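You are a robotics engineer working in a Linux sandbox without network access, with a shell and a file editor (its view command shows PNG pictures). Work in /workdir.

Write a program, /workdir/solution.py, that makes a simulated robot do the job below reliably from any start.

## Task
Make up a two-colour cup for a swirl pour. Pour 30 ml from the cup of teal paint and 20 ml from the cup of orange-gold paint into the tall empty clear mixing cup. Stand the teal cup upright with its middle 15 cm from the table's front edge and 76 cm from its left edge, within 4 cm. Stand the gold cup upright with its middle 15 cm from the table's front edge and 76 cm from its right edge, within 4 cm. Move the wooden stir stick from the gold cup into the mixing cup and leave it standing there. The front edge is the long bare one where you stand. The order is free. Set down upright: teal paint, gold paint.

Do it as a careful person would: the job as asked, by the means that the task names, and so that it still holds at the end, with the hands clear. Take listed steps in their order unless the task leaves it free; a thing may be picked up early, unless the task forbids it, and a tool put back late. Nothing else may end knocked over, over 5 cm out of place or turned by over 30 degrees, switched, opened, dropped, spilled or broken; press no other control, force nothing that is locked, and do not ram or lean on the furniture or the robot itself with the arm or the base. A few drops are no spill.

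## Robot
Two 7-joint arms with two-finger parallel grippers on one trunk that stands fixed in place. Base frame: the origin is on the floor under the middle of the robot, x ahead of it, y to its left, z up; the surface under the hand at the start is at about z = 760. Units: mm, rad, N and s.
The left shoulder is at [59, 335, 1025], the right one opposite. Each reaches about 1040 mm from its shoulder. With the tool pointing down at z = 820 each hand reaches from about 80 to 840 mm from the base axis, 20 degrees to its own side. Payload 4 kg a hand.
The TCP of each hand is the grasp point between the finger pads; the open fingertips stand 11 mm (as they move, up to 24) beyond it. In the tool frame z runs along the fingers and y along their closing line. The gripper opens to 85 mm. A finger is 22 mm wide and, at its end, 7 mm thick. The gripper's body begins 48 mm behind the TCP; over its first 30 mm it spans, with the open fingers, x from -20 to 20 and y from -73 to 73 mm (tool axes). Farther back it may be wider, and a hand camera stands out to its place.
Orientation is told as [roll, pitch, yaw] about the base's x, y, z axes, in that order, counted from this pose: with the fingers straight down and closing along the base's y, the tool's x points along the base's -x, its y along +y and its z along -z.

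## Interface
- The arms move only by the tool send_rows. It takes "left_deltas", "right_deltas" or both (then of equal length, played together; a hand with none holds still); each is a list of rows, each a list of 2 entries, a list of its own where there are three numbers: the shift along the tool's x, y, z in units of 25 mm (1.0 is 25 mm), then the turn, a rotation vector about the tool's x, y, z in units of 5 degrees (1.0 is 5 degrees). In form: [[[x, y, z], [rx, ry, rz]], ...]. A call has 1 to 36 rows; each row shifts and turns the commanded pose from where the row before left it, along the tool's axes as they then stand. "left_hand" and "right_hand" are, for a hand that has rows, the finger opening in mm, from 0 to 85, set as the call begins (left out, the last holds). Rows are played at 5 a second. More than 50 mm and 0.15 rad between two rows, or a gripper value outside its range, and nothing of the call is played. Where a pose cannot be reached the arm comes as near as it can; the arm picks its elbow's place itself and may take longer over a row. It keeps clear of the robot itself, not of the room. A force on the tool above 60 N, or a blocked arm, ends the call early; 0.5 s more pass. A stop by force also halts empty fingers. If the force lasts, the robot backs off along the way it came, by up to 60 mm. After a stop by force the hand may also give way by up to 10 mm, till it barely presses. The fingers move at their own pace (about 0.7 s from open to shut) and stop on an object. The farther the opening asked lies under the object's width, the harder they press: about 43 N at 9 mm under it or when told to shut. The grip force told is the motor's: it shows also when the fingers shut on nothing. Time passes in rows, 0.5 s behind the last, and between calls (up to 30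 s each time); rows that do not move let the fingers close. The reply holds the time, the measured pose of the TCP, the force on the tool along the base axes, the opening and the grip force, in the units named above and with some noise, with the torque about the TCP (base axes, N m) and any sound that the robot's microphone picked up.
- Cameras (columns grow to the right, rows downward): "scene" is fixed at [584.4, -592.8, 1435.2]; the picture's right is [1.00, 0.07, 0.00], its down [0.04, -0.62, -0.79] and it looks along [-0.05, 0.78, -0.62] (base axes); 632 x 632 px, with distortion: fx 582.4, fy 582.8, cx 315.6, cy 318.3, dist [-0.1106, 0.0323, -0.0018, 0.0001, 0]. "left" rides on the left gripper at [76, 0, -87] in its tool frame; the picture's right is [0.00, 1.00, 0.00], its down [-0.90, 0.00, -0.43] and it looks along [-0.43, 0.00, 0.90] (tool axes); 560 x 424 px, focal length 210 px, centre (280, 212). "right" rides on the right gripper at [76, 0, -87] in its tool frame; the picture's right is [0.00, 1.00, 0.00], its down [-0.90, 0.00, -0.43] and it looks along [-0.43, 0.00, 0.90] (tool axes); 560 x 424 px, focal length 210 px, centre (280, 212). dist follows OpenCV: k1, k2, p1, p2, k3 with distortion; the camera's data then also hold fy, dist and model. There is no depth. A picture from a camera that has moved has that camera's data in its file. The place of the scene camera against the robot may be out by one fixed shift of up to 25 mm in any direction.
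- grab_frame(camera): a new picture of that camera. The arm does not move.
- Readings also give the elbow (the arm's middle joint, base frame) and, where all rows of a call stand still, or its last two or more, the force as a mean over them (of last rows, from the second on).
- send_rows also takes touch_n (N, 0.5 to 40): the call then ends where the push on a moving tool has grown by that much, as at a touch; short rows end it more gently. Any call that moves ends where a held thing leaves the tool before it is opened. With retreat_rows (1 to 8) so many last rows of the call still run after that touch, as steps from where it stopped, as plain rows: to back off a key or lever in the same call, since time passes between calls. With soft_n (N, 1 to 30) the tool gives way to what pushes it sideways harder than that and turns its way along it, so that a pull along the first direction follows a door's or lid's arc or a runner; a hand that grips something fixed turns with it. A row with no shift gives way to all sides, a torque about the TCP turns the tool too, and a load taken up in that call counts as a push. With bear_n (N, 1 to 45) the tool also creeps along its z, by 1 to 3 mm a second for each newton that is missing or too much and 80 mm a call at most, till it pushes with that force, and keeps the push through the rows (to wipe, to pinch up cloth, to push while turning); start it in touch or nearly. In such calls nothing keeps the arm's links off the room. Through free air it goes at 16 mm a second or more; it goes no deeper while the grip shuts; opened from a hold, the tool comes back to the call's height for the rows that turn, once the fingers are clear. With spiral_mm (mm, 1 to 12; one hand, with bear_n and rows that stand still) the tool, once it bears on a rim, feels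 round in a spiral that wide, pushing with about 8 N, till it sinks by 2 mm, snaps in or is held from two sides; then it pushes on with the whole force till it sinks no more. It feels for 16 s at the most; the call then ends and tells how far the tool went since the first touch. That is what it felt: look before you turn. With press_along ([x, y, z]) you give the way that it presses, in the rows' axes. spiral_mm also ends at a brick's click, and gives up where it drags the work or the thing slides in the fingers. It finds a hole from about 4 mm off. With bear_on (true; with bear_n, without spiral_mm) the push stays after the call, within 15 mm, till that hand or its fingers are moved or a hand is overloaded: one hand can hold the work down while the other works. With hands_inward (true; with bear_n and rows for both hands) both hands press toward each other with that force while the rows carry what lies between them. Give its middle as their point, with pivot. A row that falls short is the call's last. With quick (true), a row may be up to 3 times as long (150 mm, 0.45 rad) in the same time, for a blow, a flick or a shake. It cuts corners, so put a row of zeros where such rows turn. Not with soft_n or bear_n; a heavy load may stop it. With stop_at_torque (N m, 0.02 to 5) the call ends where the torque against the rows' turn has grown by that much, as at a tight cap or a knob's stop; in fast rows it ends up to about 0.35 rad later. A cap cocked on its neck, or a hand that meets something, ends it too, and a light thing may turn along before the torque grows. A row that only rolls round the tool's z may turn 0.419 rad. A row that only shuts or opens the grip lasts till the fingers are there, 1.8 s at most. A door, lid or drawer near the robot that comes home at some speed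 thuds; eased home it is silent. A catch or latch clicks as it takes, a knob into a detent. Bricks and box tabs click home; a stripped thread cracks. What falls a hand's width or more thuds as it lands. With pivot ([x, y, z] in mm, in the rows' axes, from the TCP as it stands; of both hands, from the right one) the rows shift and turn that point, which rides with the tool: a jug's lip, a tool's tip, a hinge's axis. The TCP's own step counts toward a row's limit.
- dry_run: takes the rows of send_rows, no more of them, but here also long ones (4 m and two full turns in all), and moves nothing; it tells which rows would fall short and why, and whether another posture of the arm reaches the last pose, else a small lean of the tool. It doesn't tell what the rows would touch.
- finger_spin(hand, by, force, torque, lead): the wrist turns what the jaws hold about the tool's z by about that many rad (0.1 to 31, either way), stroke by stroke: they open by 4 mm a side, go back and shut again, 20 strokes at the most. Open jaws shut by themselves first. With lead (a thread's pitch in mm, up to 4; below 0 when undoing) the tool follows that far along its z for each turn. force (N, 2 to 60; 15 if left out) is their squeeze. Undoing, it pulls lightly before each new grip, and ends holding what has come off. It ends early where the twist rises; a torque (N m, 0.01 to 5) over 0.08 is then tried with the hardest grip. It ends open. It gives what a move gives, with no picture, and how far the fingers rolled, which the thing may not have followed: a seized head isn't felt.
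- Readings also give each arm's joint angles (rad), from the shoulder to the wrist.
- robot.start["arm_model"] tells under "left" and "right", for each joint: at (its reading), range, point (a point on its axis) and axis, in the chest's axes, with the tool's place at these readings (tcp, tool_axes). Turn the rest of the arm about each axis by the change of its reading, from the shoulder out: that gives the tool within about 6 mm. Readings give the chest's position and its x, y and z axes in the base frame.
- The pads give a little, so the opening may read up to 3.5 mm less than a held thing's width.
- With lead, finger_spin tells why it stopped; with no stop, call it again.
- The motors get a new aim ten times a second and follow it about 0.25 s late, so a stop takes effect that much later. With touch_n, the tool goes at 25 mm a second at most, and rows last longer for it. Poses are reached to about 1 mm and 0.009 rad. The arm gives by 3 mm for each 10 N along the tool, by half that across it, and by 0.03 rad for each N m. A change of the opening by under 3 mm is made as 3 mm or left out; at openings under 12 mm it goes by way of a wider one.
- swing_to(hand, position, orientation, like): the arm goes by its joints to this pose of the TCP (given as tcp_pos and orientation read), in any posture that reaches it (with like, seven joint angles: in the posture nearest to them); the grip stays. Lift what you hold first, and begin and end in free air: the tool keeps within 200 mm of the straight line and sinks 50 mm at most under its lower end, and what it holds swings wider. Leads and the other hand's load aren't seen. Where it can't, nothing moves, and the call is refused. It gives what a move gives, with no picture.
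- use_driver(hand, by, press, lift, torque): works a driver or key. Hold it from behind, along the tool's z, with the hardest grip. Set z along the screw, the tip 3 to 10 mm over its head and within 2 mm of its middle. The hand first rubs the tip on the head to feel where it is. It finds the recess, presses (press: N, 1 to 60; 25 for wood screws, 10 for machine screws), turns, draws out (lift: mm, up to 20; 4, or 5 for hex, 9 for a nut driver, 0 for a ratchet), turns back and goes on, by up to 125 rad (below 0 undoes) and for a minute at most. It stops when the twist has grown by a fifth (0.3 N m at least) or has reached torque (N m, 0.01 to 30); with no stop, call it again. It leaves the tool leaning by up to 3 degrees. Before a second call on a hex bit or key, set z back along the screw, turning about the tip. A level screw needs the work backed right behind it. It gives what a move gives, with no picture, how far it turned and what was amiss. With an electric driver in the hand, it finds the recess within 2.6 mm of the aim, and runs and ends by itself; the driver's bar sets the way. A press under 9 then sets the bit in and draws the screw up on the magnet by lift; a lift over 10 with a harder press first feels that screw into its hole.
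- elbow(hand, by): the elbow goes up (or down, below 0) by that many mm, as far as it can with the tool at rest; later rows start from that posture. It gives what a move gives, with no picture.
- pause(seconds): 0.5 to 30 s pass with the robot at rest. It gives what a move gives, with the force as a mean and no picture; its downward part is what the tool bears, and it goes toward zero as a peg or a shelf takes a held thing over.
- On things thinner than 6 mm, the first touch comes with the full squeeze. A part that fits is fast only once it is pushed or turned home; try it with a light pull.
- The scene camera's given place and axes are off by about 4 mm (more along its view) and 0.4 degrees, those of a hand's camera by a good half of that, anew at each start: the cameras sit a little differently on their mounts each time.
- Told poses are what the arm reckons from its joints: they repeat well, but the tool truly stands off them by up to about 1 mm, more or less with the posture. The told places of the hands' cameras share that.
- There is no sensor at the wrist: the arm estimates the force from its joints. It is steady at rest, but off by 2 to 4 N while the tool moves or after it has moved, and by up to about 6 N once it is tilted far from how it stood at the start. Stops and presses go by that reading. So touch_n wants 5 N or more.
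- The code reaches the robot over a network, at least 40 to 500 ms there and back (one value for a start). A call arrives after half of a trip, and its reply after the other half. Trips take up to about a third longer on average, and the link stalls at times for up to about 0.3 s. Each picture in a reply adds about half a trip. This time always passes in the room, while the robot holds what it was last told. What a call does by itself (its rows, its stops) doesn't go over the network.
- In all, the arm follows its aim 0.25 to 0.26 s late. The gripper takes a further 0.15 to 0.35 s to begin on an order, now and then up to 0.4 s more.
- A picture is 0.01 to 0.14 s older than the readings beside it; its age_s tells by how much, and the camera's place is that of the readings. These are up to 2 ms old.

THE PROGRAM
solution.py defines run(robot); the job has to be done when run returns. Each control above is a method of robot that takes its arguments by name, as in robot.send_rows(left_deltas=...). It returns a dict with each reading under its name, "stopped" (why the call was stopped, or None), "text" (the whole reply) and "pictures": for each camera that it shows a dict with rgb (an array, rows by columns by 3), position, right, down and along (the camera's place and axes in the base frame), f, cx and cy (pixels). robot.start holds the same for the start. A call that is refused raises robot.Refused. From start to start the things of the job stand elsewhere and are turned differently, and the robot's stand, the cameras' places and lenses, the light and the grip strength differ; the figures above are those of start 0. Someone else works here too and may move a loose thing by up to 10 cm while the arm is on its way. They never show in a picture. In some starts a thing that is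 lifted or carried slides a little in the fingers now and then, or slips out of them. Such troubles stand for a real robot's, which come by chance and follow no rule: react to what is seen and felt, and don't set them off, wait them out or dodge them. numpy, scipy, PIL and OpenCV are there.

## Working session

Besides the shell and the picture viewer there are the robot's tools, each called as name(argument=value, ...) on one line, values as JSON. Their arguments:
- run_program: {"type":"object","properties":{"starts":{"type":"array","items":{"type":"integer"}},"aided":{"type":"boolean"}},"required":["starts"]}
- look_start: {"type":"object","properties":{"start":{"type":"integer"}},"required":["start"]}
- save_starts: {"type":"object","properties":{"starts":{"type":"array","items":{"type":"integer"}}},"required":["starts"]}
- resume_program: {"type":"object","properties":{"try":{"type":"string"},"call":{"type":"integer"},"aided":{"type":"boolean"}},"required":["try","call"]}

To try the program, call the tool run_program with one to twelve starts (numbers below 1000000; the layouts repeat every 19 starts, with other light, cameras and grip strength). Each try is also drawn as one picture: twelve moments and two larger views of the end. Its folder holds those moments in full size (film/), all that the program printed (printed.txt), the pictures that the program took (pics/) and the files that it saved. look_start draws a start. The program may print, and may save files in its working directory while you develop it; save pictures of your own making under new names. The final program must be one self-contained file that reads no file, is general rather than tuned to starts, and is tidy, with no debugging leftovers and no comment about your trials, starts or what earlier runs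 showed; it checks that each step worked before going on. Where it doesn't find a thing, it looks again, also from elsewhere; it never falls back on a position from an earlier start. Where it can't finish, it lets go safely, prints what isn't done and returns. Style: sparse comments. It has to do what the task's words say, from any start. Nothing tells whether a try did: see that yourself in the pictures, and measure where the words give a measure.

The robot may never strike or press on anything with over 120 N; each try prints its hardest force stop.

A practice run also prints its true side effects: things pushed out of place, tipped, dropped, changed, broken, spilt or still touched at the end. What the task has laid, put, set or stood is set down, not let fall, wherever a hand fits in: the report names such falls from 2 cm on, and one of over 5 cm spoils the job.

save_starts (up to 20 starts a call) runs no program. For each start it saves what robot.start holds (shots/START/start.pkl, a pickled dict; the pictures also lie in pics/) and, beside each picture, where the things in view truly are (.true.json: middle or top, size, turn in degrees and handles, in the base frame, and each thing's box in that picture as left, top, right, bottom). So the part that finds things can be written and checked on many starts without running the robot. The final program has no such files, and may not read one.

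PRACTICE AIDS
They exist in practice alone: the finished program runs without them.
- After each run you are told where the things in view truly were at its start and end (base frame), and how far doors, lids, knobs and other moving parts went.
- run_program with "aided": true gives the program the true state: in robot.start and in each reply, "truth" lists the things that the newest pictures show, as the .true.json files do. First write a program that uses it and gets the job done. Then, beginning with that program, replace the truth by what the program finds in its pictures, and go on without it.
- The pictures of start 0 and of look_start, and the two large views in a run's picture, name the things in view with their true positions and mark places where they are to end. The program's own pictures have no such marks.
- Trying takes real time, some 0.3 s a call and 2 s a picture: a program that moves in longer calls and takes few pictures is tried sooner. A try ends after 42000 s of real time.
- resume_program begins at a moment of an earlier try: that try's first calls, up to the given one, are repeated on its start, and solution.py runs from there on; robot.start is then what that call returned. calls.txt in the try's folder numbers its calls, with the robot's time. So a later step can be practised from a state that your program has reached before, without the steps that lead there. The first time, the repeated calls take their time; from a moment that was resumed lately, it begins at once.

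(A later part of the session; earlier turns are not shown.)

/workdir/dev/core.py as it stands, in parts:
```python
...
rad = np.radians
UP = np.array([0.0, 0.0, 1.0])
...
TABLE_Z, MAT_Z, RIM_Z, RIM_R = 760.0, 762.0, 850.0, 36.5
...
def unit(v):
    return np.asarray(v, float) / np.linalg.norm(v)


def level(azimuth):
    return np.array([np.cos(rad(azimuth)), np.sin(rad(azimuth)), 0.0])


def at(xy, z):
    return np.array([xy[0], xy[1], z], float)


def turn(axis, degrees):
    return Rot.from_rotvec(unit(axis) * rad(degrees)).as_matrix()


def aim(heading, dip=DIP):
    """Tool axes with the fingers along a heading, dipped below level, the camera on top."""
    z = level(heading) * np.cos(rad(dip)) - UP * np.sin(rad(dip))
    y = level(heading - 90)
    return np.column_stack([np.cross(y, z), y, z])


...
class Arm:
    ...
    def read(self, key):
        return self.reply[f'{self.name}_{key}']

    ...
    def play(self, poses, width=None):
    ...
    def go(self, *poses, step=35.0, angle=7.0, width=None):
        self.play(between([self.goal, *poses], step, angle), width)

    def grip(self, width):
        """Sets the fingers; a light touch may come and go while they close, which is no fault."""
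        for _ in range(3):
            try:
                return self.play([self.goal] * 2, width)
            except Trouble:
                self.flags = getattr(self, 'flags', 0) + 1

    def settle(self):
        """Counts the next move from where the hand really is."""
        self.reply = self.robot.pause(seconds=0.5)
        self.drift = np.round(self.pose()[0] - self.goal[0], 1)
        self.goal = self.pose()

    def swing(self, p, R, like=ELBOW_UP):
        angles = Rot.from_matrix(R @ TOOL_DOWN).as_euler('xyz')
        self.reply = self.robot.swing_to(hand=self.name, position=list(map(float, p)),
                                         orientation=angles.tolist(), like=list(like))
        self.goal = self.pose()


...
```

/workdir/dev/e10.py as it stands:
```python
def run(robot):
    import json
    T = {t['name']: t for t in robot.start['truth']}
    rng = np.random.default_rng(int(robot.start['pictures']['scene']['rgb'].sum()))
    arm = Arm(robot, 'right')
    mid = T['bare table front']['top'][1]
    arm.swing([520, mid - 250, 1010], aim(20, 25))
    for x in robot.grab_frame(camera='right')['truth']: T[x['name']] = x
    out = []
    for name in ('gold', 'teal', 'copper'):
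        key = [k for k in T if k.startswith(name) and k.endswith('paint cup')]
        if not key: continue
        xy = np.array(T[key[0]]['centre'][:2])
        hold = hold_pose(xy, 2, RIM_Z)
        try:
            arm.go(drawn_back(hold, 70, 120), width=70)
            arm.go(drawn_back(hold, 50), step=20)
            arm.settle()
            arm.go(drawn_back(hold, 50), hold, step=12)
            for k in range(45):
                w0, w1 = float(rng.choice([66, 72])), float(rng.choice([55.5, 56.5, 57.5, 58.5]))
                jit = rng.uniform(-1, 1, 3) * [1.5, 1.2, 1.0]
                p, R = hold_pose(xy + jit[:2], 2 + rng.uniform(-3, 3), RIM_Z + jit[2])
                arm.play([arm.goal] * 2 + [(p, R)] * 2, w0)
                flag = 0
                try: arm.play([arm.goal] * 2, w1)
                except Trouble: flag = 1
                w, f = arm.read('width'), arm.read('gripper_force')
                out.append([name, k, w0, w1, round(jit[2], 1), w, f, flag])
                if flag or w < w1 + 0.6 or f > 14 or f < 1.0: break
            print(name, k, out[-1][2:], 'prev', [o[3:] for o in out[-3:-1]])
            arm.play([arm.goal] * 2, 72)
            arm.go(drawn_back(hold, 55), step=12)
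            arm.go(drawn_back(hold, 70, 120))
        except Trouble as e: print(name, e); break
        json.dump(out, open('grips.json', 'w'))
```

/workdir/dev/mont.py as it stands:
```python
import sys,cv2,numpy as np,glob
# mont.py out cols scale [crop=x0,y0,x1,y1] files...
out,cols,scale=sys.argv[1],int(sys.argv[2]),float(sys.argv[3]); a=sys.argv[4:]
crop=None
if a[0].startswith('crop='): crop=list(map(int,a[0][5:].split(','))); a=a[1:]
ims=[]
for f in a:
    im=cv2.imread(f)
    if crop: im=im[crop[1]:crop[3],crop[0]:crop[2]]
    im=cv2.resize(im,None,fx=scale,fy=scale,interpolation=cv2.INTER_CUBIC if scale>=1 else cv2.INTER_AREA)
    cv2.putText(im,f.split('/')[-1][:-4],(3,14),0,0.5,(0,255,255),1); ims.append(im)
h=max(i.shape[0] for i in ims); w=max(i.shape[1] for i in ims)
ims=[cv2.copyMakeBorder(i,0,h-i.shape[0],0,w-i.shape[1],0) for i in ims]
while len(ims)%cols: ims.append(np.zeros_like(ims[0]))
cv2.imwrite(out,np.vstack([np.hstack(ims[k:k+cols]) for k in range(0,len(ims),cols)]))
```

run_program(starts=[318,9,14,116,217,5,0,1], aided=true)

```text
start 318: the program crashed; ended at 0 s after 1 calls; force stops 0; side effects: none; picture: runs/014_start318/film.png
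truly, at the start (base frame, mm): teal paint cup middle [821.0, 154.0, 806.0], turned -90.0 degrees; empty mixing cup middle [698.0, -17.0, 806.0], turned 134.0 degrees; bare table front top [467.0, 0.0, 760.0], turned -90.0 degrees; gold paint cup middle [834.0, -130.0, 806.0], turned -90.0 degrees; gold stir stick middle [831.0, -111.0, 831.0], turned -173.0 degrees; cup pour top [698.0, -17.0, 766.0], turned 134.0 degrees
truly, at the end (base frame, mm): teal paint cup middle [821.0, 154.0, 806.0], turned -90.0 degrees; empty mixing cup middle [698.0, -17.0, 806.0], turned 134.0 degrees; bare table front top [467.0, 0.0, 760.0], turned -90.0 degrees; gold paint cup middle [834.0, -130.0, 806.0], turned -90.0 degrees; gold stir stick middle [831.0, -111.0, 831.0], turned -173.0 degrees; cup pour top [698.0, -17.0, 766.0], turned 134.0 degrees
Traceback (most recent call last):
  File "solution.py", line 186, in run
    arm.swing([520, mid - 250, 1010], aim(20, 25))
    ~~~~~~~~~^^^^^^^^^^^^^^^^^^^^^^^^^^^^^^^^^^^^^
  File "solution.py", line 106, in swing
    self.reply = self.robot.swing_to(hand=self.name, position=list(map(float, p)),
                 ~~~~~~~~~~~~~~~~~~~^^^^^^^^^^^^^^^^^^^^^^^^^^^^^^^^^^^^^^^^^^^^^^
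Refused: it found no way there; nothing moved

start 9: the program crashed; ended at 0 s after 1 calls; force stops 0; side effects: none; picture: runs/014_start9/film.png
truly, at the start (base frame, mm): teal paint cup middle [771.0, 154.0, 806.0], turned -90.0 degrees; empty mixing cup middle [624.0, -18.0, 806.0], turned 49.0 degrees; bare table front top [417.0, 0.0, 760.0], turned -90.0 degrees; gold paint cup middle [784.0, -130.0, 806.0], turned -90.0 degrees; gold stir stick middle [781.0, -111.0, 831.0], turned -173.0 degrees; cup pour top [624.0, -18.0, 766.0], turned 49.0 degrees
truly, at the end (base frame, mm): teal paint cup middle [771.0, 154.0, 806.0], turned -90.0 degrees; empty mixing cup middle [624.0, -18.0, 806.0], turned 49.0 degrees; bare table front top [417.0, 0.0, 760.0], turned -90.0 degrees; gold paint cup middle [784.0, -130.0, 806.0], turned -90.0 degrees; gold stir stick middle [781.0, -111.0, 831.0], turned -173.0 degrees; cup pour top [624.0, -18.0, 766.0], turned 49.0 degrees
Traceback (most recent call last):
  File "solution.py", line 186, in run
    arm.swing([520, mid - 250, 1010], aim(20, 25))
    ~~~~~~~~~^^^^^^^^^^^^^^^^^^^^^^^^^^^^^^^^^^^^^
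  File "solution.py", line 106, in swing
    self.reply = self.robot.swing_to(hand=self.name, position=list(map(float, p)),
                 ~~~~~~~~~~~~~~~~~~~^^^^^^^^^^^^^^^^^^^^^^^^^^^^^^^^^^^^^^^^^^^^^^
Refused: it found no way there; nothing moved

start 14: the program crashed; ended at 0 s after 1 calls; force stops 0; side effects: none; picture: runs/014_start14/film.png
truly, at the start (base frame, mm): teal paint cup middle [821.0, 154.0, 806.0], turned -90.0 degrees; empty mixing cup middle [698.0, -17.0, 806.0], turned 134.0 degrees; bare table front top [467.0, 0.0, 760.0], turned -90.0 degrees; gold paint cup middle [834.0, -130.0, 806.0], turned -90.0 degrees; gold stir stick middle [831.0, -111.0, 831.0], turned -173.0 degrees; cup pour top [698.0, -17.0, 766.0], turned 134.0 degrees
truly, at the end (base frame, mm): teal paint cup middle [821.0, 154.0, 806.0], turned -90.0 degrees; empty mixing cup middle [698.0, -17.0, 806.0], turned 134.0 degrees; bare table front top [467.0, 0.0, 760.0], turned -90.0 degrees; gold paint cup middle [834.0, -130.0, 806.0], turned -90.0 degrees; gold stir stick middle [831.0, -111.0, 831.0], turned -173.0 degrees; cup pour top [698.0, -17.0, 766.0], turned 134.0 degrees
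Traceback (most recent call last):
  File "solution.py", line 186, in run
    arm.swing([520, mid - 250, 1010], aim(20, 25))
    ~~~~~~~~~^^^^^^^^^^^^^^^^^^^^^^^^^^^^^^^^^^^^^
  File "solution.py", line 106, in swing
    self.reply = self.robot.swing_to(hand=self.name, position=list(map(float, p)),
                 ~~~~~~~~~~~~~~~~~~~^^^^^^^^^^^^^^^^^^^^^^^^^^^^^^^^^^^^^^^^^^^^^^
Refused: it found no way there; nothing moved

start 116: the program ran to its end; ended at 63 s after 36 calls; force stops 0; side effects: cup teal broken; cup gold broken; picture: runs/014_start116/film.png
truly, at the start (base frame, mm): teal paint cup middle [721.0, 104.0, 806.0], turned -90.0 degrees; empty mixing cup middle [551.0, -65.0, 806.0], turned 175.0 degrees; bare table front top [367.0, -50.0, 760.0], turned -90.0 degrees; gold paint cup middle [733.0, -180.0, 806.0], turned -90.0 degrees; gold stir stick middle [731.0, -161.0, 831.0], turned -173.0 degrees; cup pour top [551.0, -65.0, 766.0], turned 175.0 degrees
truly, at the end (base frame, mm): teal paint cup middle [723.0, 103.0, 806.0], turned -91.0 degrees; empty mixing cup middle [551.0, -65.0, 806.0], turned 175.0 degrees; bare table front top [367.0, -50.0, 760.0], turned -90.0 degrees; gold paint cup middle [740.0, -181.0, 806.0], turned -91.0 degrees; gold stir stick middle [739.0, -163.0, 832.0], turned -179.0 degrees; teal stir stick middle [725.0, 121.0, 831.0], turned 177.0 degrees; violet stir stick middle [733.0, 24.0, 831.0], turned 161.0 degrees; copper stir stick middle [716.0, 224.0, 831.0], turned -169.0 degrees; violet paint cup middle [726.0, 6.0, 806.0], turned -90.0 degrees; copper paint cup middle [719.0, 205.0, 806.0], turned -90.0 degrees; berry stir stick middle [723.0, -69.0, 831.0], turned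 -171.0 degrees; berry paint cup middle [726.0, -89.0, 806.0], turned -90.0 degrees; teal paint bottle middle [854.0, 110.0, 778.0], turned -88.0 degrees; violet paint bottle middle [842.0, 7.0, 778.0], turned -86.0 degrees; copper paint jar middle [842.0, -42.0, 787.0], turned -88.0 degrees; teal bottle cap middle [897.0, 112.0, 778.0], turned -88.0 degrees
truly, parts that move: kitchen scale tare button slides from 0 (shut) to 2 (open) mm: -0 at the start, -0 to -0 on the way, -0 at the end
gold 8 [66.0, 57.5, np.float64(-0.8), 54.5, 22.8, 0] prev [[58.5, np.float64(-0.2), 59.5, 4.1, 0], [57.5, np.float64(-0.6), 59.2, 5.7, 0]]
teal 0 [72.0, 58.5, np.float64(-0.2), 56.0, 26.8, 0] prev [[57.5, np.float64(-0.6), 59.2, 5.7, 0], [57.5, np.float64(-0.8), 54.5, 22.8, 0]]

start 217: the program crashed; ended at 0 s after 1 calls; force stops 0; side effects: none; picture: runs/014_start217/film.png
truly, at the start (base frame, mm): teal paint cup middle [771.0, 154.0, 806.0], turned -90.0 degrees; empty mixing cup middle [614.0, 17.0, 806.0], turned 97.0 degrees; bare table front top [417.0, 0.0, 760.0], turned -90.0 degrees; gold paint cup middle [784.0, -130.0, 806.0], turned -90.0 degrees; gold stir stick middle [781.0, -111.0, 831.0], turned -173.0 degrees; cup pour top [614.0, 17.0, 766.0], turned 97.0 degrees; teal stir stick middle [773.0, 174.0, 831.0], turned 176.0 degrees; copper stir stick middle [766.0, 274.0, 831.0], turned -169.0 degrees
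truly, at the end (base frame, mm): teal paint cup middle [771.0, 154.0, 806.0], turned -90.0 degrees; empty mixing cup middle [614.0, 17.0, 806.0], turned 97.0 degrees; bare table front top [417.0, 0.0, 760.0], turned -90.0 degrees; gold paint cup middle [784.0, -130.0, 806.0], turned -90.0 degrees; gold stir stick middle [781.0, -111.0, 831.0], turned -173.0 degrees; cup pour top [614.0, 17.0, 766.0], turned 97.0 degrees; teal stir stick middle [773.0, 174.0, 831.0], turned 176.0 degrees; copper stir stick middle [766.0, 274.0, 831.0], turned -169.0 degrees
Traceback (most recent call last):
  File "solution.py", line 186, in run
    arm.swing([520, mid - 250, 1010], aim(20, 25))
    ~~~~~~~~~^^^^^^^^^^^^^^^^^^^^^^^^^^^^^^^^^^^^^
  File "solution.py", line 106, in swing
    self.reply = self.robot.swing_to(hand=self.name, position=list(map(float, p)),
                 ~~~~~~~~~~~~~~~~~~~^^^^^^^^^^^^^^^^^^^^^^^^^^^^^^^^^^^^^^^^^^^^^^
Refused: it found no way there; nothing moved

start 5: the program ran to its end; ended at 155 s after 88 calls; force stops 0; side effects: none; picture: runs/014_start5/film.png
truly, at the start (base frame, mm): teal paint cup middle [721.0, 104.0, 806.0], turned -90.0 degrees; empty mixing cup middle [557.0, -46.0, 806.0], turned 179.0 degrees; bare table front top [367.0, -50.0, 760.0], turned -90.0 degrees; gold paint cup middle [733.0, -180.0, 806.0], turned -90.0 degrees; gold stir stick middle [731.0, -161.0, 831.0], turned -173.0 degrees; small riser cup middle [620.0, 670.0, 788.0], turned -90.0 degrees; small riser cup middle [620.0, 500.0, 788.0], turned -90.0 degrees; blank canvas middle [705.0, 585.0, 819.0], turned -90.0 degrees; drip tray middle [705.0, 585.0, 773.0], turned -90.0 degrees; small riser cup middle [790.0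, 670.0, 788.0], turned -90.0 degrees
truly, at the end (base frame, mm): teal paint cup middle [724.0, 104.0, 806.0], turned -90.0 degrees; empty mixing cup middle [557.0, -46.0, 806.0], turned 179.0 degrees; bare table front top [367.0, -50.0, 760.0], turned -90.0 degrees; gold paint cup middle [750.0, -178.0, 806.0], turned -90.0 degrees; gold stir stick middle [749.0, -159.0, 830.0], turned -178.0 degrees; teal stir stick middle [725.0, 122.0, 830.0], turned 178.0 degrees; violet stir stick middle [733.0, 24.0, 831.0], turned 161.0 degrees; copper stir stick middle [716.0, 224.0, 831.0], turned -169.0 degrees; violet paint cup middle [726.0, 6.0, 806.0], turned -90.0 degrees; copper paint cup middle [719.0, 205.0, 806.0], turned -90.0 degrees; berry stir stick middle [723.0, -69.0, 831.0], turned -171.0 degrees; berry paint cup middle [726.0, -89.0, 806.0], turned -90.0 degrees; teal paint bottle middle [854.0, 110.0, 778.0], turned -88.0 degrees; violet paint bottle middle [842.0, 7.0, 778.0], turned -86.0 degrees; copper paint jar middle [842.0, -42.0, 787.0], turned -88.0 degrees; teal bottle cap middle [897.0, 112.0, 778.0], turned -88.0 degrees
truly, parts that move: kitchen scale tare button slides from 0 (shut) to 2 (open) mm: -0 at the start, -0 to -0 on the way, -0 at the end; gold bottle lid turns from 0 (shut) to 150 (open) degrees: 0 at the start, 0 to 0 on the way, 0 at the end
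gold 30 [72.0, 58.5, np.float64(0.8), 59.5, 1.6, 1] prev [[55.5, np.float64(0.4), 58.3, 9.7, 0], [55.5, np.float64(0.0), 58.3, 7.5, 0]]
teal 4 [72.0, 58.5, np.float64(-0.8), 56.9, 18.3, 0] prev [[55.5, np.float64(0.7), 59.3, 10.7, 0], [56.5, np.float64(-0.6), 59.5, 7.5, 0]]

start 0: the program crashed; ended at 0 s after 1 calls; force stops 0; side effects: none; picture: runs/014_start0/film.png
truly, at the start (base frame, mm): teal paint cup middle [771.0, 154.0, 806.0], turned -90.0 degrees; empty mixing cup middle [651.0, 10.0, 806.0], turned -134.0 degrees; bare table front top [417.0, 0.0, 760.0], turned -90.0 degrees; gold paint cup middle [784.0, -130.0, 806.0], turned -90.0 degrees; gold stir stick middle [781.0, -111.0, 831.0], turned -173.0 degrees; cup pour top [651.0, 10.0, 766.0], turned -134.0 degrees
truly, at the end (base frame, mm): teal paint cup middle [771.0, 154.0, 806.0], turned -90.0 degrees; empty mixing cup middle [651.0, 10.0, 806.0], turned -134.0 degrees; bare table front top [417.0, 0.0, 760.0], turned -90.0 degrees; gold paint cup middle [784.0, -130.0, 806.0], turned -90.0 degrees; gold stir stick middle [781.0, -111.0, 831.0], turned -173.0 degrees; cup pour top [651.0, 10.0, 766.0], turned -134.0 degrees
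Traceback (most recent call last):
  File "solution.py", line 186, in run
    arm.swing([520, mid - 250, 1010], aim(20, 25))
    ~~~~~~~~~^^^^^^^^^^^^^^^^^^^^^^^^^^^^^^^^^^^^^
  File "solution.py", line 106, in swing
    self.reply = self.robot.swing_to(hand=self.name, position=list(map(float, p)),
                 ~~~~~~~~~~~~~~~~~~~^^^^^^^^^^^^^^^^^^^^^^^^^^^^^^^^^^^^^^^^^^^^^^
Refused: it found no way there; nothing moved

start 1: the program crashed; ended at 0 s after 1 calls; force stops 0; side effects: none; picture: runs/014_start1/film.png
truly, at the start (base frame, mm): teal paint cup middle [821.0, 154.0, 806.0], turned -90.0 degrees; empty mixing cup middle [691.0, 19.0, 806.0], turned 140.0 degrees; bare table front top [467.0, 0.0, 760.0], turned -90.0 degrees; gold paint cup middle [834.0, -130.0, 806.0], turned -90.0 degrees; gold stir stick middle [831.0, -111.0, 831.0], turned -173.0 degrees; cup pour top [691.0, 19.0, 766.0], turned 140.0 degrees
truly, at the end (base frame, mm): teal paint cup middle [821.0, 154.0, 806.0], turned -90.0 degrees; empty mixing cup middle [691.0, 19.0, 806.0], turned 140.0 degrees; bare table front top [467.0, 0.0, 760.0], turned -90.0 degrees; gold paint cup middle [834.0, -130.0, 806.0], turned -90.0 degrees; gold stir stick middle [831.0, -111.0, 831.0], turned -173.0 degrees; cup pour top [691.0, 19.0, 766.0], turned 140.0 degrees
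Traceback (most recent call last):
  File "solution.py", line 186, in run
    arm.swing([520, mid - 250, 1010], aim(20, 25))
    ~~~~~~~~~^^^^^^^^^^^^^^^^^^^^^^^^^^^^^^^^^^^^^
  File "solution.py", line 106, in swing
    self.reply = self.robot.swing_to(hand=self.name, position=list(map(float, p)),
                 ~~~~~~~~~~~~~~~~~~~^^^^^^^^^^^^^^^^^^^^^^^^^^^^^^^^^^^^^^^^^^^^^^
Refused: it found no way there; nothing moved
```

```bash
cd /workdir; python3 - <<'E'
s=open('dev/e10.py').read()
s=s.replace("arm.swing([520, mid - 250, 1010], aim(20, 25))","arm.swing([480, -560, 1060], aim(-55, 25)); arm.go((np.array([560, mid - 300, 1010]), aim(35, 25)), step=45, angle=8)")
s=s.replace("[55.5, 56.5, 57.5, 58.5]","[53.5, 54.5, 55.5, 56.5]").replace("round(jit[2], 1)","float(round(jit[2], 1))").replace("f > 14","f > 17").replace("range(45)","range(60)")
s=s.replace("for name in ('gold', 'teal', 'copper')","for name in ('gold', 'teal')")
open('dev/e10.py','w').write(s)
E
cat dev/core.py dev/e10.py > solution.py
```

```text
(no output)
```

run_program(starts=[318,9,14,116,217], aided=true)

```text
start 318: the program ran to its end; ended at 71 s after 29 calls; force stops 0; side effects: cup teal broken; cup gold broken; picture: runs/015_start318/film.png
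truly, at the start (base frame, mm): teal paint cup middle [821.0, 154.0, 806.0], turned -90.0 degrees; empty mixing cup middle [698.0, -17.0, 806.0], turned 134.0 degrees; bare table front top [467.0, 0.0, 760.0], turned -90.0 degrees; gold paint cup middle [834.0, -130.0, 806.0], turned -90.0 degrees; gold stir stick middle [831.0, -111.0, 831.0], turned -173.0 degrees; cup pour top [698.0, -17.0, 766.0], turned 134.0 degrees
truly, at the end (base frame, mm): teal paint cup middle [823.0, 154.0, 806.0], turned -90.0 degrees; empty mixing cup middle [698.0, -17.0, 806.0], turned 134.0 degrees; bare table front top [467.0, 0.0, 760.0], turned -90.0 degrees; gold paint cup middle [838.0, -130.0, 806.0], turned -90.0 degrees; gold stir stick middle [837.0, -113.0, 832.0], turned -179.0 degrees; cup pour top [698.0, -17.0, 766.0], turned 134.0 degrees; teal stir stick middle [822.0, 171.0, 833.0], turned -179.0 degrees; violet stir stick middle [833.0, 74.0, 831.0], turned 161.0 degrees; copper stir stick middle [816.0, 274.0, 831.0], turned -169.0 degrees; violet paint cup middle [826.0, 56.0, 806.0], turned -90.0 degrees; copper paint cup middle [819.0, 255.0, 806.0], turned -90.0 degrees; berry stir stick middle [823.0, -19.0, 831.0], turned -171.0 degrees; berry paint cup middle [826.0, -39.0, 806.0], turned -90.0 degrees; teal paint bottle middle [954.0, 160.0, 778.0], turned -88.0 degrees; violet paint bottle middle [942.0, 57.0, 778.0], turned -86.0 degrees; copper paint jar middle [942.0, 8.0, 787.0], turned -88.0 degrees
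truly, parts that move: kitchen scale tare button slides from 0 (shut) to 2 (open) mm: -0 at the start, -0 to -0 on the way, -0 at the end; spinner switch turns from -12 (shut) to 12 (open) degrees: -12 at the start, -12 to -12 on the way, -12 at the end; spinner plate turns from 0 (shut) to 360 (open) degrees: -0 at the start, -0 to -0 on the way, -0 at the end; gold bottle lid turns from 0 (shut) to 150 (open) degrees: 0 at the start, 0 to 0 on the way, 0 at the end
gold 4 [72.0, 55.5, 0.2, 56.0, 0.0, 1] prev [[53.5, 0.4, 56.5, 14.8, 0], [54.5, -0.3, 56.5, 10.6, 0]]
teal 0 [66.0, 53.5, 0.2, 50.0, 18.7, 0] prev [[54.5, -0.3, 56.5, 10.6, 0], [55.5, 0.2, 56.0, 0.0, 1]]

start 9: the program ran to its end; ended at 316 s after 183 calls; force stops 0; side effects: none; picture: runs/015_start9/film.png
truly, at the start (base frame, mm): teal paint cup middle [771.0, 154.0, 806.0], turned -90.0 degrees; empty mixing cup middle [624.0, -18.0, 806.0], turned 49.0 degrees; bare table front top [417.0, 0.0, 760.0], turned -90.0 degrees; gold paint cup middle [784.0, -130.0, 806.0], turned -90.0 degrees; gold stir stick middle [781.0, -111.0, 831.0], turned -173.0 degrees; cup pour top [624.0, -18.0, 766.0], turned 49.0 degrees
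truly, at the end (base frame, mm): teal paint cup middle [791.0, 154.0, 806.0], turned -94.0 degrees; empty mixing cup middle [624.0, -18.0, 806.0], turned 49.0 degrees; bare table front top [417.0, 0.0, 760.0], turned -90.0 degrees; gold paint cup middle [810.0, -131.0, 806.0], turned -94.0 degrees; gold stir stick middle [812.0, -113.0, 830.0], turned 174.0 degrees; cup pour top [624.0, -18.0, 766.0], turned 49.0 degrees; teal stir stick middle [793.0, 172.0, 831.0], turned 174.0 degrees; violet stir stick middle [783.0, 75.0, 831.0], turned 161.0 degrees; copper stir stick middle [766.0, 275.0, 831.0], turned -169.0 degrees; violet paint cup middle [776.0, 56.0, 806.0], turned -90.0 degrees; copper paint cup middle [769.0, 255.0, 806.0], turned -90.0 degrees; berry stir stick middle [773.0, -19.0, 831.0], turned -171.0 degrees; berry paint cup middle [776.0, -38.0, 806.0], turned -90.0 degrees; teal paint bottle middle [904.0, 161.0, 778.0], turned -88.0 degrees; violet paint bottle middle [892.0, 57.0, 778.0], turned -86.0 degrees; copper paint jar middle [892.0, 8.0, 787.0], turned -88.0 degrees
truly, parts that move: kitchen scale tare button slides from 0 (shut) to 2 (open) mm: -0 at the start, -0 to -0 on the way, -0 at the end; spinner switch turns from -12 (shut) to 12 (open) degrees: -12 at the start, -12 to -12 on the way, -12 at the end; spinner plate turns from 0 (shut) to 360 (open) degrees: -0 at the start, -0 to -0 on the way, -0 at the end; gold bottle lid turns from 0 (shut) to 150 (open) degrees: 0 at the start, 0 to 0 on the way, 0 at the end
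gold 42 [72.0, 56.5, -0.2, 59.5, 1.0, 1] prev [[53.5, 0.6, 55.9, 5.6, 0], [53.5, 0.0, 56.4, 5.7, 0]]
teal 39 [66.0, 55.5, -0.7, 55.2, 0.0, 0] prev [[53.5, -0.9, 56.9, 6.1, 0], [55.5, -0.6, 57.1, 3.6, 0]]

start 14: the program ran to its end; ended at 177 s after 91 calls; force stops 0; side effects: cup teal broken; cup gold broken; picture: runs/015_start14/film.png
truly, at the start (base frame, mm): teal paint cup middle [821.0, 154.0, 806.0], turned -90.0 degrees; empty mixing cup middle [698.0, -17.0, 806.0], turned 134.0 degrees; bare table front top [467.0, 0.0, 760.0], turned -90.0 degrees; gold paint cup middle [834.0, -130.0, 806.0], turned -90.0 degrees; gold stir stick middle [831.0, -111.0, 831.0], turned -173.0 degrees; cup pour top [698.0, -17.0, 766.0], turned 134.0 degrees
truly, at the end (base frame, mm): teal paint cup middle [830.0, 153.0, 806.0], turned -91.0 degrees; empty mixing cup middle [698.0, -17.0, 806.0], turned 134.0 degrees; bare table front top [467.0, 0.0, 760.0], turned -90.0 degrees; gold paint cup middle [844.0, -129.0, 806.0], turned -90.0 degrees; gold stir stick middle [846.0, -111.0, 832.0], turned 177.0 degrees; cup pour top [698.0, -17.0, 766.0], turned 134.0 degrees; teal stir stick middle [839.0, 169.0, 832.0], turned 159.0 degrees; violet stir stick middle [833.0, 74.0, 831.0], turned 161.0 degrees; copper stir stick middle [816.0, 274.0, 831.0], turned -169.0 degrees; violet paint cup middle [826.0, 56.0, 806.0], turned -90.0 degrees; copper paint cup middle [819.0, 255.0, 806.0], turned -90.0 degrees; berry stir stick middle [823.0, -19.0, 831.0], turned -171.0 degrees; berry paint cup middle [826.0, -39.0, 806.0], turned -90.0 degrees; teal paint bottle middle [954.0, 160.0, 778.0], turned -88.0 degrees; violet paint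 bottle middle [942.0, 57.0, 778.0], turned -86.0 degrees; copper paint jar middle [942.0, 8.0, 787.0], turned -88.0 degrees
truly, parts that move: kitchen scale tare button slides from 0 (shut) to 2 (open) mm: -0 at the start, -0 to -0 on the way, -0 at the end; spinner switch turns from -12 (shut) to 12 (open) degrees: -12 at the start, -12 to -12 on the way, -12 at the end; spinner plate turns from 0 (shut) to 360 (open) degrees: -0 at the start, -0 to -0 on the way, -0 at the end; gold bottle lid turns from 0 (shut) to 150 (open) degrees: 0 at the start, 0 to 0 on the way, 0 at the end
gold 18 [66.0, 56.5, -1.0, 65.6, 1.5, 1] prev [[53.5, -0.8, 56.4, 11.0, 0], [55.5, -0.3, 57.5, 4.9, 0]]
teal 17 [72.0, 55.5, 0.7, 55.9, 0.1, 1] prev [[56.5, 0.9, 58.1, 4.1, 0], [55.5, -0.5, 57.2, 5.3, 0]]

start 116: the program ran to its end; ended at 101 s after 53 calls; force stops 0; side effects: cup gold broken; picture: runs/015_start116/film.png
truly, at the start (base frame, mm): teal paint cup middle [721.0, 104.0, 806.0], turned -90.0 degrees; empty mixing cup middle [551.0, -65.0, 806.0], turned 175.0 degrees; bare table front top [367.0, -50.0, 760.0], turned -90.0 degrees; gold paint cup middle [733.0, -180.0, 806.0], turned -90.0 degrees; gold stir stick middle [731.0, -161.0, 831.0], turned -173.0 degrees; cup pour top [551.0, -65.0, 766.0], turned 175.0 degrees
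truly, at the end (base frame, mm): teal paint cup middle [727.0, 104.0, 806.0], turned -90.0 degrees; empty mixing cup middle [551.0, -65.0, 806.0], turned 175.0 degrees; bare table front top [367.0, -50.0, 760.0], turned -90.0 degrees; gold paint cup middle [735.0, -179.0, 806.0], turned -89.0 degrees; gold stir stick middle [734.0, -161.0, 832.0], turned -177.0 degrees; teal stir stick middle [728.0, 123.0, 831.0], turned 178.0 degrees; violet stir stick middle [733.0, 24.0, 831.0], turned 161.0 degrees; copper stir stick middle [716.0, 224.0, 831.0], turned -169.0 degrees; violet paint cup middle [726.0, 6.0, 806.0], turned -90.0 degrees; copper paint cup middle [719.0, 205.0, 806.0], turned -90.0 degrees; berry stir stick middle [723.0, -69.0, 831.0], turned -171.0 degrees; berry paint cup middle [726.0, -89.0, 806.0], turned -90.0 degrees; teal paint bottle middle [854.0, 110.0, 778.0], turned -88.0 degrees; violet paint bottle middle [842.0, 7.0, 778.0], turned -86.0 degrees; copper paint jar middle [842.0, -42.0, 787.0], turned -88.0 degrees; teal bottle cap middle [897.0, 112.0, 778.0], turned -88.0 degrees
truly, parts that move: kitchen scale tare button slides from 0 (shut) to 2 (open) mm: -0 at the start, -0 to -0 on the way, -0 at the end; spinner switch turns from -12 (shut) to 12 (open) degrees: -12 at the start, -12 to -12 on the way, -12 at the end; spinner plate turns from 0 (shut) to 360 (open) degrees: -0 at the start, -0 to -0 on the way, -0 at the end
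gold 2 [66.0, 55.5, 0.9, 58.8, 0.8, 1] prev [[54.5, 0.7, 57.2, 15.0, 0], [56.5, -0.0, 58.5, 5.5, 0]]
teal 14 [72.0, 55.5, -0.4, 57.2, 7.9, 1] prev [[56.5, 1.0, 58.0, 5.0, 0], [54.5, -0.7, 56.5, 9.2, 0]]

start 217: the program ran to its end; ended at 54 s after 25 calls; force stops 0; side effects: cup gold broken; picture: runs/015_start217/film.png
truly, at the start (base frame, mm): teal paint cup middle [771.0, 154.0, 806.0], turned -90.0 degrees; empty mixing cup middle [614.0, 17.0, 806.0], turned 97.0 degrees; bare table front top [417.0, 0.0, 760.0], turned -90.0 degrees; gold paint cup middle [784.0, -130.0, 806.0], turned -90.0 degrees; gold stir stick middle [781.0, -111.0, 831.0], turned -173.0 degrees; cup pour top [614.0, 17.0, 766.0], turned 97.0 degrees; teal stir stick middle [773.0, 174.0, 831.0], turned 176.0 degrees; copper stir stick middle [766.0, 274.0, 831.0], turned -169.0 degrees
truly, at the end (base frame, mm): teal paint cup middle [771.0, 154.0, 806.0], turned -90.0 degrees; empty mixing cup middle [614.0, 17.0, 806.0], turned 97.0 degrees; bare table front top [417.0, 0.0, 760.0], turned -90.0 degrees; gold paint cup middle [789.0, -131.0, 806.0], turned -91.0 degrees; gold stir stick middle [791.0, -113.0, 832.0], turned 174.0 degrees; cup pour top [614.0, 17.0, 766.0], turned 97.0 degrees; violet stir stick middle [783.0, 74.0, 831.0], turned 161.0 degrees; teal stir stick middle [773.0, 174.0, 831.0], turned 176.0 degrees; violet paint cup middle [776.0, 56.0, 806.0], turned -90.0 degrees; berry stir stick middle [773.0, -19.0, 831.0], turned -171.0 degrees; berry paint cup middle [776.0, -39.0, 806.0], turned -90.0 degrees; copper stir stick middle [766.0, 274.0, 831.0], turned -169.0 degrees; copper paint cup middle [769.0, 255.0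, 806.0], turned -90.0 degrees; violet paint bottle middle [892.0, 57.0, 778.0], turned -86.0 degrees; copper paint jar middle [892.0, 8.0, 787.0], turned -88.0 degrees; teal paint bottle middle [904.0, 160.0, 778.0], turned -88.0 degrees
truly, parts that move: kitchen scale tare button slides from 0 (shut) to 2 (open) mm: -0 at the start, -0 to -0 on the way, -0 at the end; spinner switch turns from -12 (shut) to 12 (open) degrees: -12 at the start, -12 to -12 on the way, -12 at the end; spinner plate turns from 0 (shut) to 360 (open) degrees: -0 at the start, -0 to -0 on the way, -0 at the end; gold bottle lid turns from 0 (shut) to 150 (open) degrees: 0 at the start, 0 to 0 on the way, 0 at the end
gold 6 [66.0, 55.5, -0.2, 65.5, 0.1, 1] prev [[54.5, 0.7, 56.7, 7.9, 0], [53.5, 0.4, 56.4, 11.5, 0]]
teal the right hand did not get where it was sent: None
```

```bash
cd /workdir; cat > dev/e11.py <<'E'

def wall_pose(xy, heading, slant, side, depth=8.0):
    out = level(heading + 90 * side)
    down = -UP * np.cos(rad(7.5)) - out * np.sin(rad(7.5))
    z = down * np.cos(rad(slant)) + level(heading) * np.sin(rad(slant))
    y = unit(np.cross(down, level(heading)))
    if y @ level(heading - 90) < 0: y = -y
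    return at(xy, RIM_Z) + out * 35 + down * depth, np.column_stack([np.cross(y, z), y, z])


def run(robot):
    T = {t['name']: t for t in robot.start['truth']}
    rng = np.random.default_rng(int(robot.start['pictures']['scene']['rgb'].sum()))
    arm = Arm(robot, 'right')
    mid = T['bare table front']['top'][1]
    arm.swing([480, -560, 1060], aim(-55, 25)); arm.go((np.array([560, mid - 300, 1010]), aim(35, 25)), step=45, angle=8)
    def look():
        for x in robot.grab_frame(camera='right')['truth']: T[x['name']] = x
    look()
    for name in ('gold', 'teal'):
        key = name + ' paint cup'
        try:
            for k, (slant, depth) in enumerate([(10, 4), (25, 4), (40, 4), (25, -4), (25, 10), (25, 4)] if name == 'gold' else [(30, 2)] * 6):
                xy = np.array(T[key]['centre'][:2])
                hold = wall_pose(xy, 10, slant, -1, depth)
                arm.go((hold[0] + UP * 70, hold[1]), width=22)
                arm.settle()
                arm.go((hold[0] + UP * 70, hold[1]), hold, step=10)
                flag = 0
                try: arm.play([arm.goal] * 2, 0)
                except Trouble: flag = 1
                w, f = arm.read('width'), arm.read('gripper_force')
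                arm.go((hold[0] + UP * 20, hold[1]), step=6)
                look(); c = T[key]
                a = np.round(np.array(c['centre']) - at(xy, 826)).astype(int), c['tilt']
                Q = turn(level(10), 40)
                arm.go((hold[0] + UP * 120, hold[1]), (hold[0] + UP * 120, Q @ hold[1]), step=15, angle=5)
                look(); b = T[key]['tilt']
                arm.go((hold[0] + UP * 120, hold[1]), (hold[0] + UP * 20, hold[1]), step=15, angle=5)
                try: arm.go(hold, step=3)
                except Trouble: flag += 2
                arm.grip(22)
                arm.go((hold[0] + UP * 70, hold[1]), step=10)
                look()
                print(name, slant, depth, w, f, flag, *a, b, np.round(np.array(T[key]['centre'][:2]) - xy))
        except Trouble as e: print(name, e); break
E
cat dev/core.py dev/e11.py > solution.py
```

```text
(no output)
```

run_program(starts=[116,5], aided=true)

```text
start 116: the program ran to its end; ended at 19 s after 6 calls; force stops 0; side effects: jug is still touched; picture: runs/016_start116/film.png
truly, at the start (base frame, mm): teal paint cup middle [721.0, 104.0, 806.0], turned -90.0 degrees; empty mixing cup middle [551.0, -65.0, 806.0], turned 175.0 degrees; bare table front top [367.0, -50.0, 760.0], turned -90.0 degrees; gold paint cup middle [733.0, -180.0, 806.0], turned -90.0 degrees; gold stir stick middle [731.0, -161.0, 831.0], turned -173.0 degrees; cup pour top [551.0, -65.0, 766.0], turned 175.0 degrees
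truly, at the end (base frame, mm): teal paint cup middle [721.0, 104.0, 806.0], turned -90.0 degrees; empty mixing cup middle [551.0, -65.0, 806.0], turned 175.0 degrees; bare table front top [367.0, -50.0, 760.0], turned -90.0 degrees; gold paint cup middle [733.0, -180.0, 806.0], turned -90.0 degrees; gold stir stick middle [731.0, -161.0, 831.0], turned -173.0 degrees; white stir stick middle [725.0, -296.0, 831.0], turned -103.0 degrees; measuring jug middle [747.0, -314.0, 823.0], turned 132.0 degrees; gold paint bottle middle [845.0, -195.0, 778.0], turned -88.0 degrees; berry paint cup middle [726.0, -89.0, 806.0], turned -90.0 degrees; berry stir stick middle [723.0, -69.0, 831.0], turned -171.0 degrees; berry paint bottle middle [842.0, -99.0, 778.0], turned -84.0 degrees; gold bottle cap middle [889.0, -194.0, 778.0], turned -88.0 degrees; gold bottle lid middle [899.0, -193.0, 778.0], turned to 0.0 degrees (shut 0.0, open 150.0); berry bottle cap middle [885.0, -94.0, 778.0], turned -84.0 degrees; copper paint jar middle [842.0, -42.0, 787.0], turned -88.0 degrees; berry bottle lid middle [895.0, -93.0, 778.0], turned to 0.0 degrees (shut 0.0, open 150.0)
truly, parts that move: kitchen scale tare button slides from 0 (shut) to 2 (open) mm: -0 at the start, -0 to -0 on the way, -0 at the end; spinner switch turns from -12 (shut) to 12 (open) degrees: -12 at the start, -12 to -12 on the way, -12 at the end; spinner plate turns from 0 (shut) to 360 (open) degrees: -0 at the start, -0 to -0 on the way, -0 at the end; berry bottle lid turns from 0 (shut) to 150 (open) degrees: 0 at the start, 0 to 0 on the way, 0 at the end; gold bottle lid turns from 0 (shut) to 150 (open) degrees: 0 at the start, 0 to 0 on the way, 0 at the end
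gold the right hand did not get where it was sent: None

start 5: the program ran to its end; ended at 19 s after 6 calls; force stops 0; side effects: jug is still touched; picture: runs/016_start5/film.png
truly, at the start (base frame, mm): teal paint cup middle [721.0, 104.0, 806.0], turned -90.0 degrees; empty mixing cup middle [557.0, -46.0, 806.0], turned 179.0 degrees; bare table front top [367.0, -50.0, 760.0], turned -90.0 degrees; gold paint cup middle [733.0, -180.0, 806.0], turned -90.0 degrees; gold stir stick middle [731.0, -161.0, 831.0], turned -173.0 degrees; small riser cup middle [620.0, 670.0, 788.0], turned -90.0 degrees; small riser cup middle [620.0, 500.0, 788.0], turned -90.0 degrees; blank canvas middle [705.0, 585.0, 819.0], turned -90.0 degrees; drip tray middle [705.0, 585.0, 773.0], turned -90.0 degrees; small riser cup middle [790.0, 670.0, 788.0], turned -90.0 degrees
truly, at the end (base frame, mm): teal paint cup middle [721.0, 104.0, 806.0], turned -90.0 degrees; empty mixing cup middle [557.0, -46.0, 806.0], turned 179.0 degrees; bare table front top [367.0, -50.0, 760.0], turned -90.0 degrees; gold paint cup middle [733.0, -180.0, 806.0], turned -90.0 degrees; gold stir stick middle [731.0, -161.0, 831.0], turned -173.0 degrees; white stir stick middle [725.0, -295.0, 831.0], turned -104.0 degrees; measuring jug middle [747.0, -313.0, 824.0], turned 132.0 degrees; gold paint bottle middle [845.0, -195.0, 778.0], turned -88.0 degrees; berry paint cup middle [726.0, -89.0, 806.0], turned -90.0 degrees; berry stir stick middle [723.0, -69.0, 831.0], turned -171.0 degrees; berry paint bottle middle [842.0, -99.0, 778.0], turned -84.0 degrees; gold bottle cap middle [889.0, -194.0, 778.0], turned -88.0 degrees; gold bottle lid middle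 [899.0, -193.0, 778.0], turned to 0.0 degrees (shut 0.0, open 150.0); berry bottle cap middle [885.0, -94.0, 778.0], turned -84.0 degrees; copper paint jar middle [842.0, -42.0, 787.0], turned -88.0 degrees; berry bottle lid middle [895.0, -93.0, 778.0], turned to 0.0 degrees (shut 0.0, open 150.0)
truly, parts that move: kitchen scale tare button slides from 0 (shut) to 2 (open) mm: -0 at the start, -0 to -0 on the way, -0 at the end; spinner switch turns from -12 (shut) to 12 (open) degrees: -12 at the start, -12 to -12 on the way, -12 at the end; spinner plate turns from 0 (shut) to 360 (open) degrees: -0 at the start, -0 to -0 on the way, -0 at the end; gold bottle lid turns from 0 (shut) to 150 (open) degrees: 0 at the start, 0 to 0 on the way, 0 at the end; berry bottle lid turns from 0 (shut) to 150 (open) degrees: 0 at the start, 0 to 0 on the way, 0 at the end
gold the right hand did not get where it was sent: None
```

```bash
cd /workdir; python3 - <<'E'
s=open('dev/e11.py').read()
s=s.replace("hold = wall_pose(xy, 10, slant, -1, depth)","hold = wall_pose(xy, 100, slant, 1, depth)")
s=s.replace("[(10, 4), (25, 4), (40, 4), (25, -4), (25, 10), (25, 4)] if name == 'gold' else [(30, 2)] * 6","[(0, 4), (0, -4), (0, 10), (20, 4), (0, 4)] if name == 'gold' else [(30, 2), (20, 2), (40, 2), (20, -3)]")
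s=s.replace("Q = turn(level(10), 40)","Q = turn(level(10), 30)")
s=s.replace("arm.go((hold[0] + UP * 70, hold[1]), width=22)","arm.go((hold[0] + UP * 110, hold[1]), width=22)")
s=s.replace("arm.go((hold[0] + UP * 70, hold[1]), step=10)","arm.go((hold[0] + UP * 110, hold[1]), step=10)")
open('dev/e11.py','w').write(s)
E
cat dev/core.py dev/e11.py > solution.py
```

```text
(no output)
```

run_program(starts=[116,5], aided=true)

```text
start 116: the program ran to its end; ended at 44 s after 23 calls; force stops 0; side effects: none; picture: runs/017_start116/film.png
truly, at the start (base frame, mm): teal paint cup middle [721.0, 104.0, 806.0], turned -90.0 degrees; empty mixing cup middle [551.0, -65.0, 806.0], turned 175.0 degrees; bare table front top [367.0, -50.0, 760.0], turned -90.0 degrees; gold paint cup middle [733.0, -180.0, 806.0], turned -90.0 degrees; gold stir stick middle [731.0, -161.0, 831.0], turned -173.0 degrees; cup pour top [551.0, -65.0, 766.0], turned 175.0 degrees
truly, at the end (base frame, mm): teal paint cup middle [721.0, 104.0, 806.0], turned -90.0 degrees; empty mixing cup middle [551.0, -65.0, 806.0], turned 175.0 degrees; bare table front top [367.0, -50.0, 760.0], turned -90.0 degrees; gold paint cup middle [710.0, -188.0, 806.0], turned -90.0 degrees; gold stir stick middle [695.0, -176.0, 831.0], turned -137.0 degrees; cup pour top [551.0, -65.0, 766.0], turned 175.0 degrees; white stir stick middle [723.0, -298.0, 825.0], turned -103.0 degrees; berry stir stick middle [723.0, -70.0, 830.0], turned -170.0 degrees; berry paint cup middle [726.0, -89.0, 806.0], turned -90.0 degrees; measuring jug middle [747.0, -315.0, 822.0], turned 133.0 degrees; gold paint bottle middle [845.0, -195.0, 778.0], turned -88.0 degrees; berry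 paint bottle middle [842.0, -99.0, 778.0], turned -84.0 degrees; violet paint cup middle [726.0, 6.0, 806.0], turned -90.0 degrees; violet stir stick middle [733.0, 24.0, 831.0], turned 161.0 degrees; gold bottle cap middle [889.0, -194.0, 778.0], turned -88.0 degrees; copper paint jar middle [842.0, -42.0, 787.0], turned -88.0 degrees
truly, parts that move: kitchen scale tare button slides from 0 (shut) to 2 (open) mm: -0 at the start, -0 to -0 on the way, -0 at the end; spinner switch turns from -12 (shut) to 12 (open) degrees: -12 at the start, -12 to -12 on the way, -12 at the end; spinner plate turns from 0 (shut) to 360 (open) degrees: -0 at the start, -0 to -0 on the way, -0 at the end; gold bottle lid turns from 0 (shut) to 150 (open) degrees: 0 at the start, 0 to 0 on the way, 0 at the end
gold 0 4 4.8 38.4 0 [-1  0  0] 0 29 [-2. -1.]
gold the right hand did not get where it was sent: stopped in row 4 (right hand): the held thing left the tool; the commanded pose is now the measured one

start 5: the program ran to its end; ended at 57 s after 28 calls; force stops 0; side effects: none; picture: runs/017_start5/film.png
truly, at the start (base frame, mm): teal paint cup middle [721.0, 104.0, 806.0], turned -90.0 degrees; empty mixing cup middle [557.0, -46.0, 806.0], turned 179.0 degrees; bare table front top [367.0, -50.0, 760.0], turned -90.0 degrees; gold paint cup middle [733.0, -180.0, 806.0], turned -90.0 degrees; gold stir stick middle [731.0, -161.0, 831.0], turned -173.0 degrees; small riser cup middle [620.0, 670.0, 788.0], turned -90.0 degrees; small riser cup middle [620.0, 500.0, 788.0], turned -90.0 degrees; blank canvas middle [705.0, 585.0, 819.0], turned -90.0 degrees; drip tray middle [705.0, 585.0, 773.0], turned -90.0 degrees; small riser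 cup middle [790.0, 670.0, 788.0], turned -90.0 degrees
truly, at the end (base frame, mm): teal paint cup middle [721.0, 104.0, 806.0], turned -90.0 degrees; empty mixing cup middle [557.0, -46.0, 806.0], turned 179.0 degrees; gold paint cup middle [732.0, -180.0, 806.0], turned -89.0 degrees; gold stir stick middle [738.0, -161.0, 831.0], turned 166.0 degrees; cup pour top [557.0, -46.0, 766.0], turned 179.0 degrees; berry stir stick middle [723.0, -70.0, 830.0], turned -170.0 degrees; white stir stick middle [723.0, -298.0, 825.0], turned -103.0 degrees; berry paint cup middle [726.0, -89.0, 806.0], turned -90.0 degrees; measuring jug middle [747.0, -315.0, 822.0], turned 133.0 degrees; gold paint bottle middle [845.0, -195.0, 778.0], turned -88.0 degrees; berry paint bottle middle [842.0, -99.0, 778.0], turned -84.0 degrees; violet paint cup middle [726.0, 6.0, 806.0], turned -90.0 degrees; violet stir stick middle [733.0, 24.0, 831.0], turned 161.0 degrees; copper paint jar middle [842.0, -42.0, 787.0], turned -88.0 degrees; gold bottle cap middle [889.0, -194.0, 778.0], turned -88.0 degrees; gold bottle lid middle [899.0, -193.0, 778.0], turned to 0.0 degrees (shut 0.0, open 150.0)
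truly, parts that move: kitchen scale tare button slides from 0 (shut) to 2 (open) mm: -0 at the start, -0 to -0 on the way, -0 at the end; spinner switch turns from -12 (shut) to 12 (open) degrees: -12 at the start, -12 to -12 on the way, -12 at the end; spinner plate turns from 0 (shut) to 360 (open) degrees: -0 at the start, -0 to -0 on the way, -0 at the end; gold bottle lid turns from 0 (shut) to 150 (open) degrees: 0 at the start, 0 to 0 on the way, 0 at the end
gold 0 4 5.3 26.5 0 [-2  0  0] 1 30 [-2.  0.]
gold the right hand did not get where it was sent: None
```

```bash
cd /workdir; cat runs/017_start116/calls.txt | tr '\n' ';'; echo; cat runs/017_start5/calls.txt | tr '\n' ';'; ls runs/017_start5/pics/*.png; python3 dev/mont.py dev/a.png 3 1 $(ls runs/017_start5/pics/*right.png | tail -n +2) $(ls runs/017_start116/pics/*right.png | tail -n 1)
```

```text
1 8.2 s swing_to;2 12.0 s send_rows;3 12.0 s grab_frame;4 15.2 s send_rows;5 16.3 s pause;6 19.0 s send_rows;7 20.6 s send_rows;8 21.9 s send_rows;9 22.0 s grab_frame;10 25.2 s send_rows;11 25.2 s grab_frame;12 28.4 s send_rows;13 30.4 s send_rows;14 31.8 s send_rows;15 34.5 s send_rows;16 34.6 s grab_frame;17 35.3 s send_rows;18 36.4 s pause;19 39.3 s send_rows;20 40.9 s send_rows;21 42.2 s send_rows;22 42.3 s grab_frame;23 43.6 s send_rows;
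1 8.2 s swing_to;2 12.1 s send_rows;3 12.2 s grab_frame;4 15.5 s send_rows;5 16.6 s pause;6 19.6 s send_rows;7 21.3 s send_rows;8 22.7 s send_rows;9 22.8 s grab_frame;10 26.1 s send_rows;11 26.2 s grab_frame;12 29.4 s send_rows;13 31.5 s send_rows;14 33.0 s send_rows;15 35.8 s send_rows;16 35.9 s grab_frame;17 36.7 s send_rows;18 37.9 s pause;19 40.7 s send_rows;20 42.1 s send_rows;21 43.6 s send_rows;22 43.7 s grab_frame;23 47.0 s send_rows;24 47.1 s grab_frame;25 50.4 s send_rows;26 52.4 s send_rows;27 54.2 s send_rows;28 56.8 s send_rows;runs/017_start5/pics/000_left.png
runs/017_start5/pics/000_right.png
runs/017_start5/pics/000_scene.png
runs/017_start5/pics/004_right.png
runs/017_start5/pics/012_right.png
runs/017_start5/pics/014_right.png
runs/017_start5/pics/021_right.png
runs/017_start5/pics/028_right.png
runs/017_start5/pics/030_right.png
```

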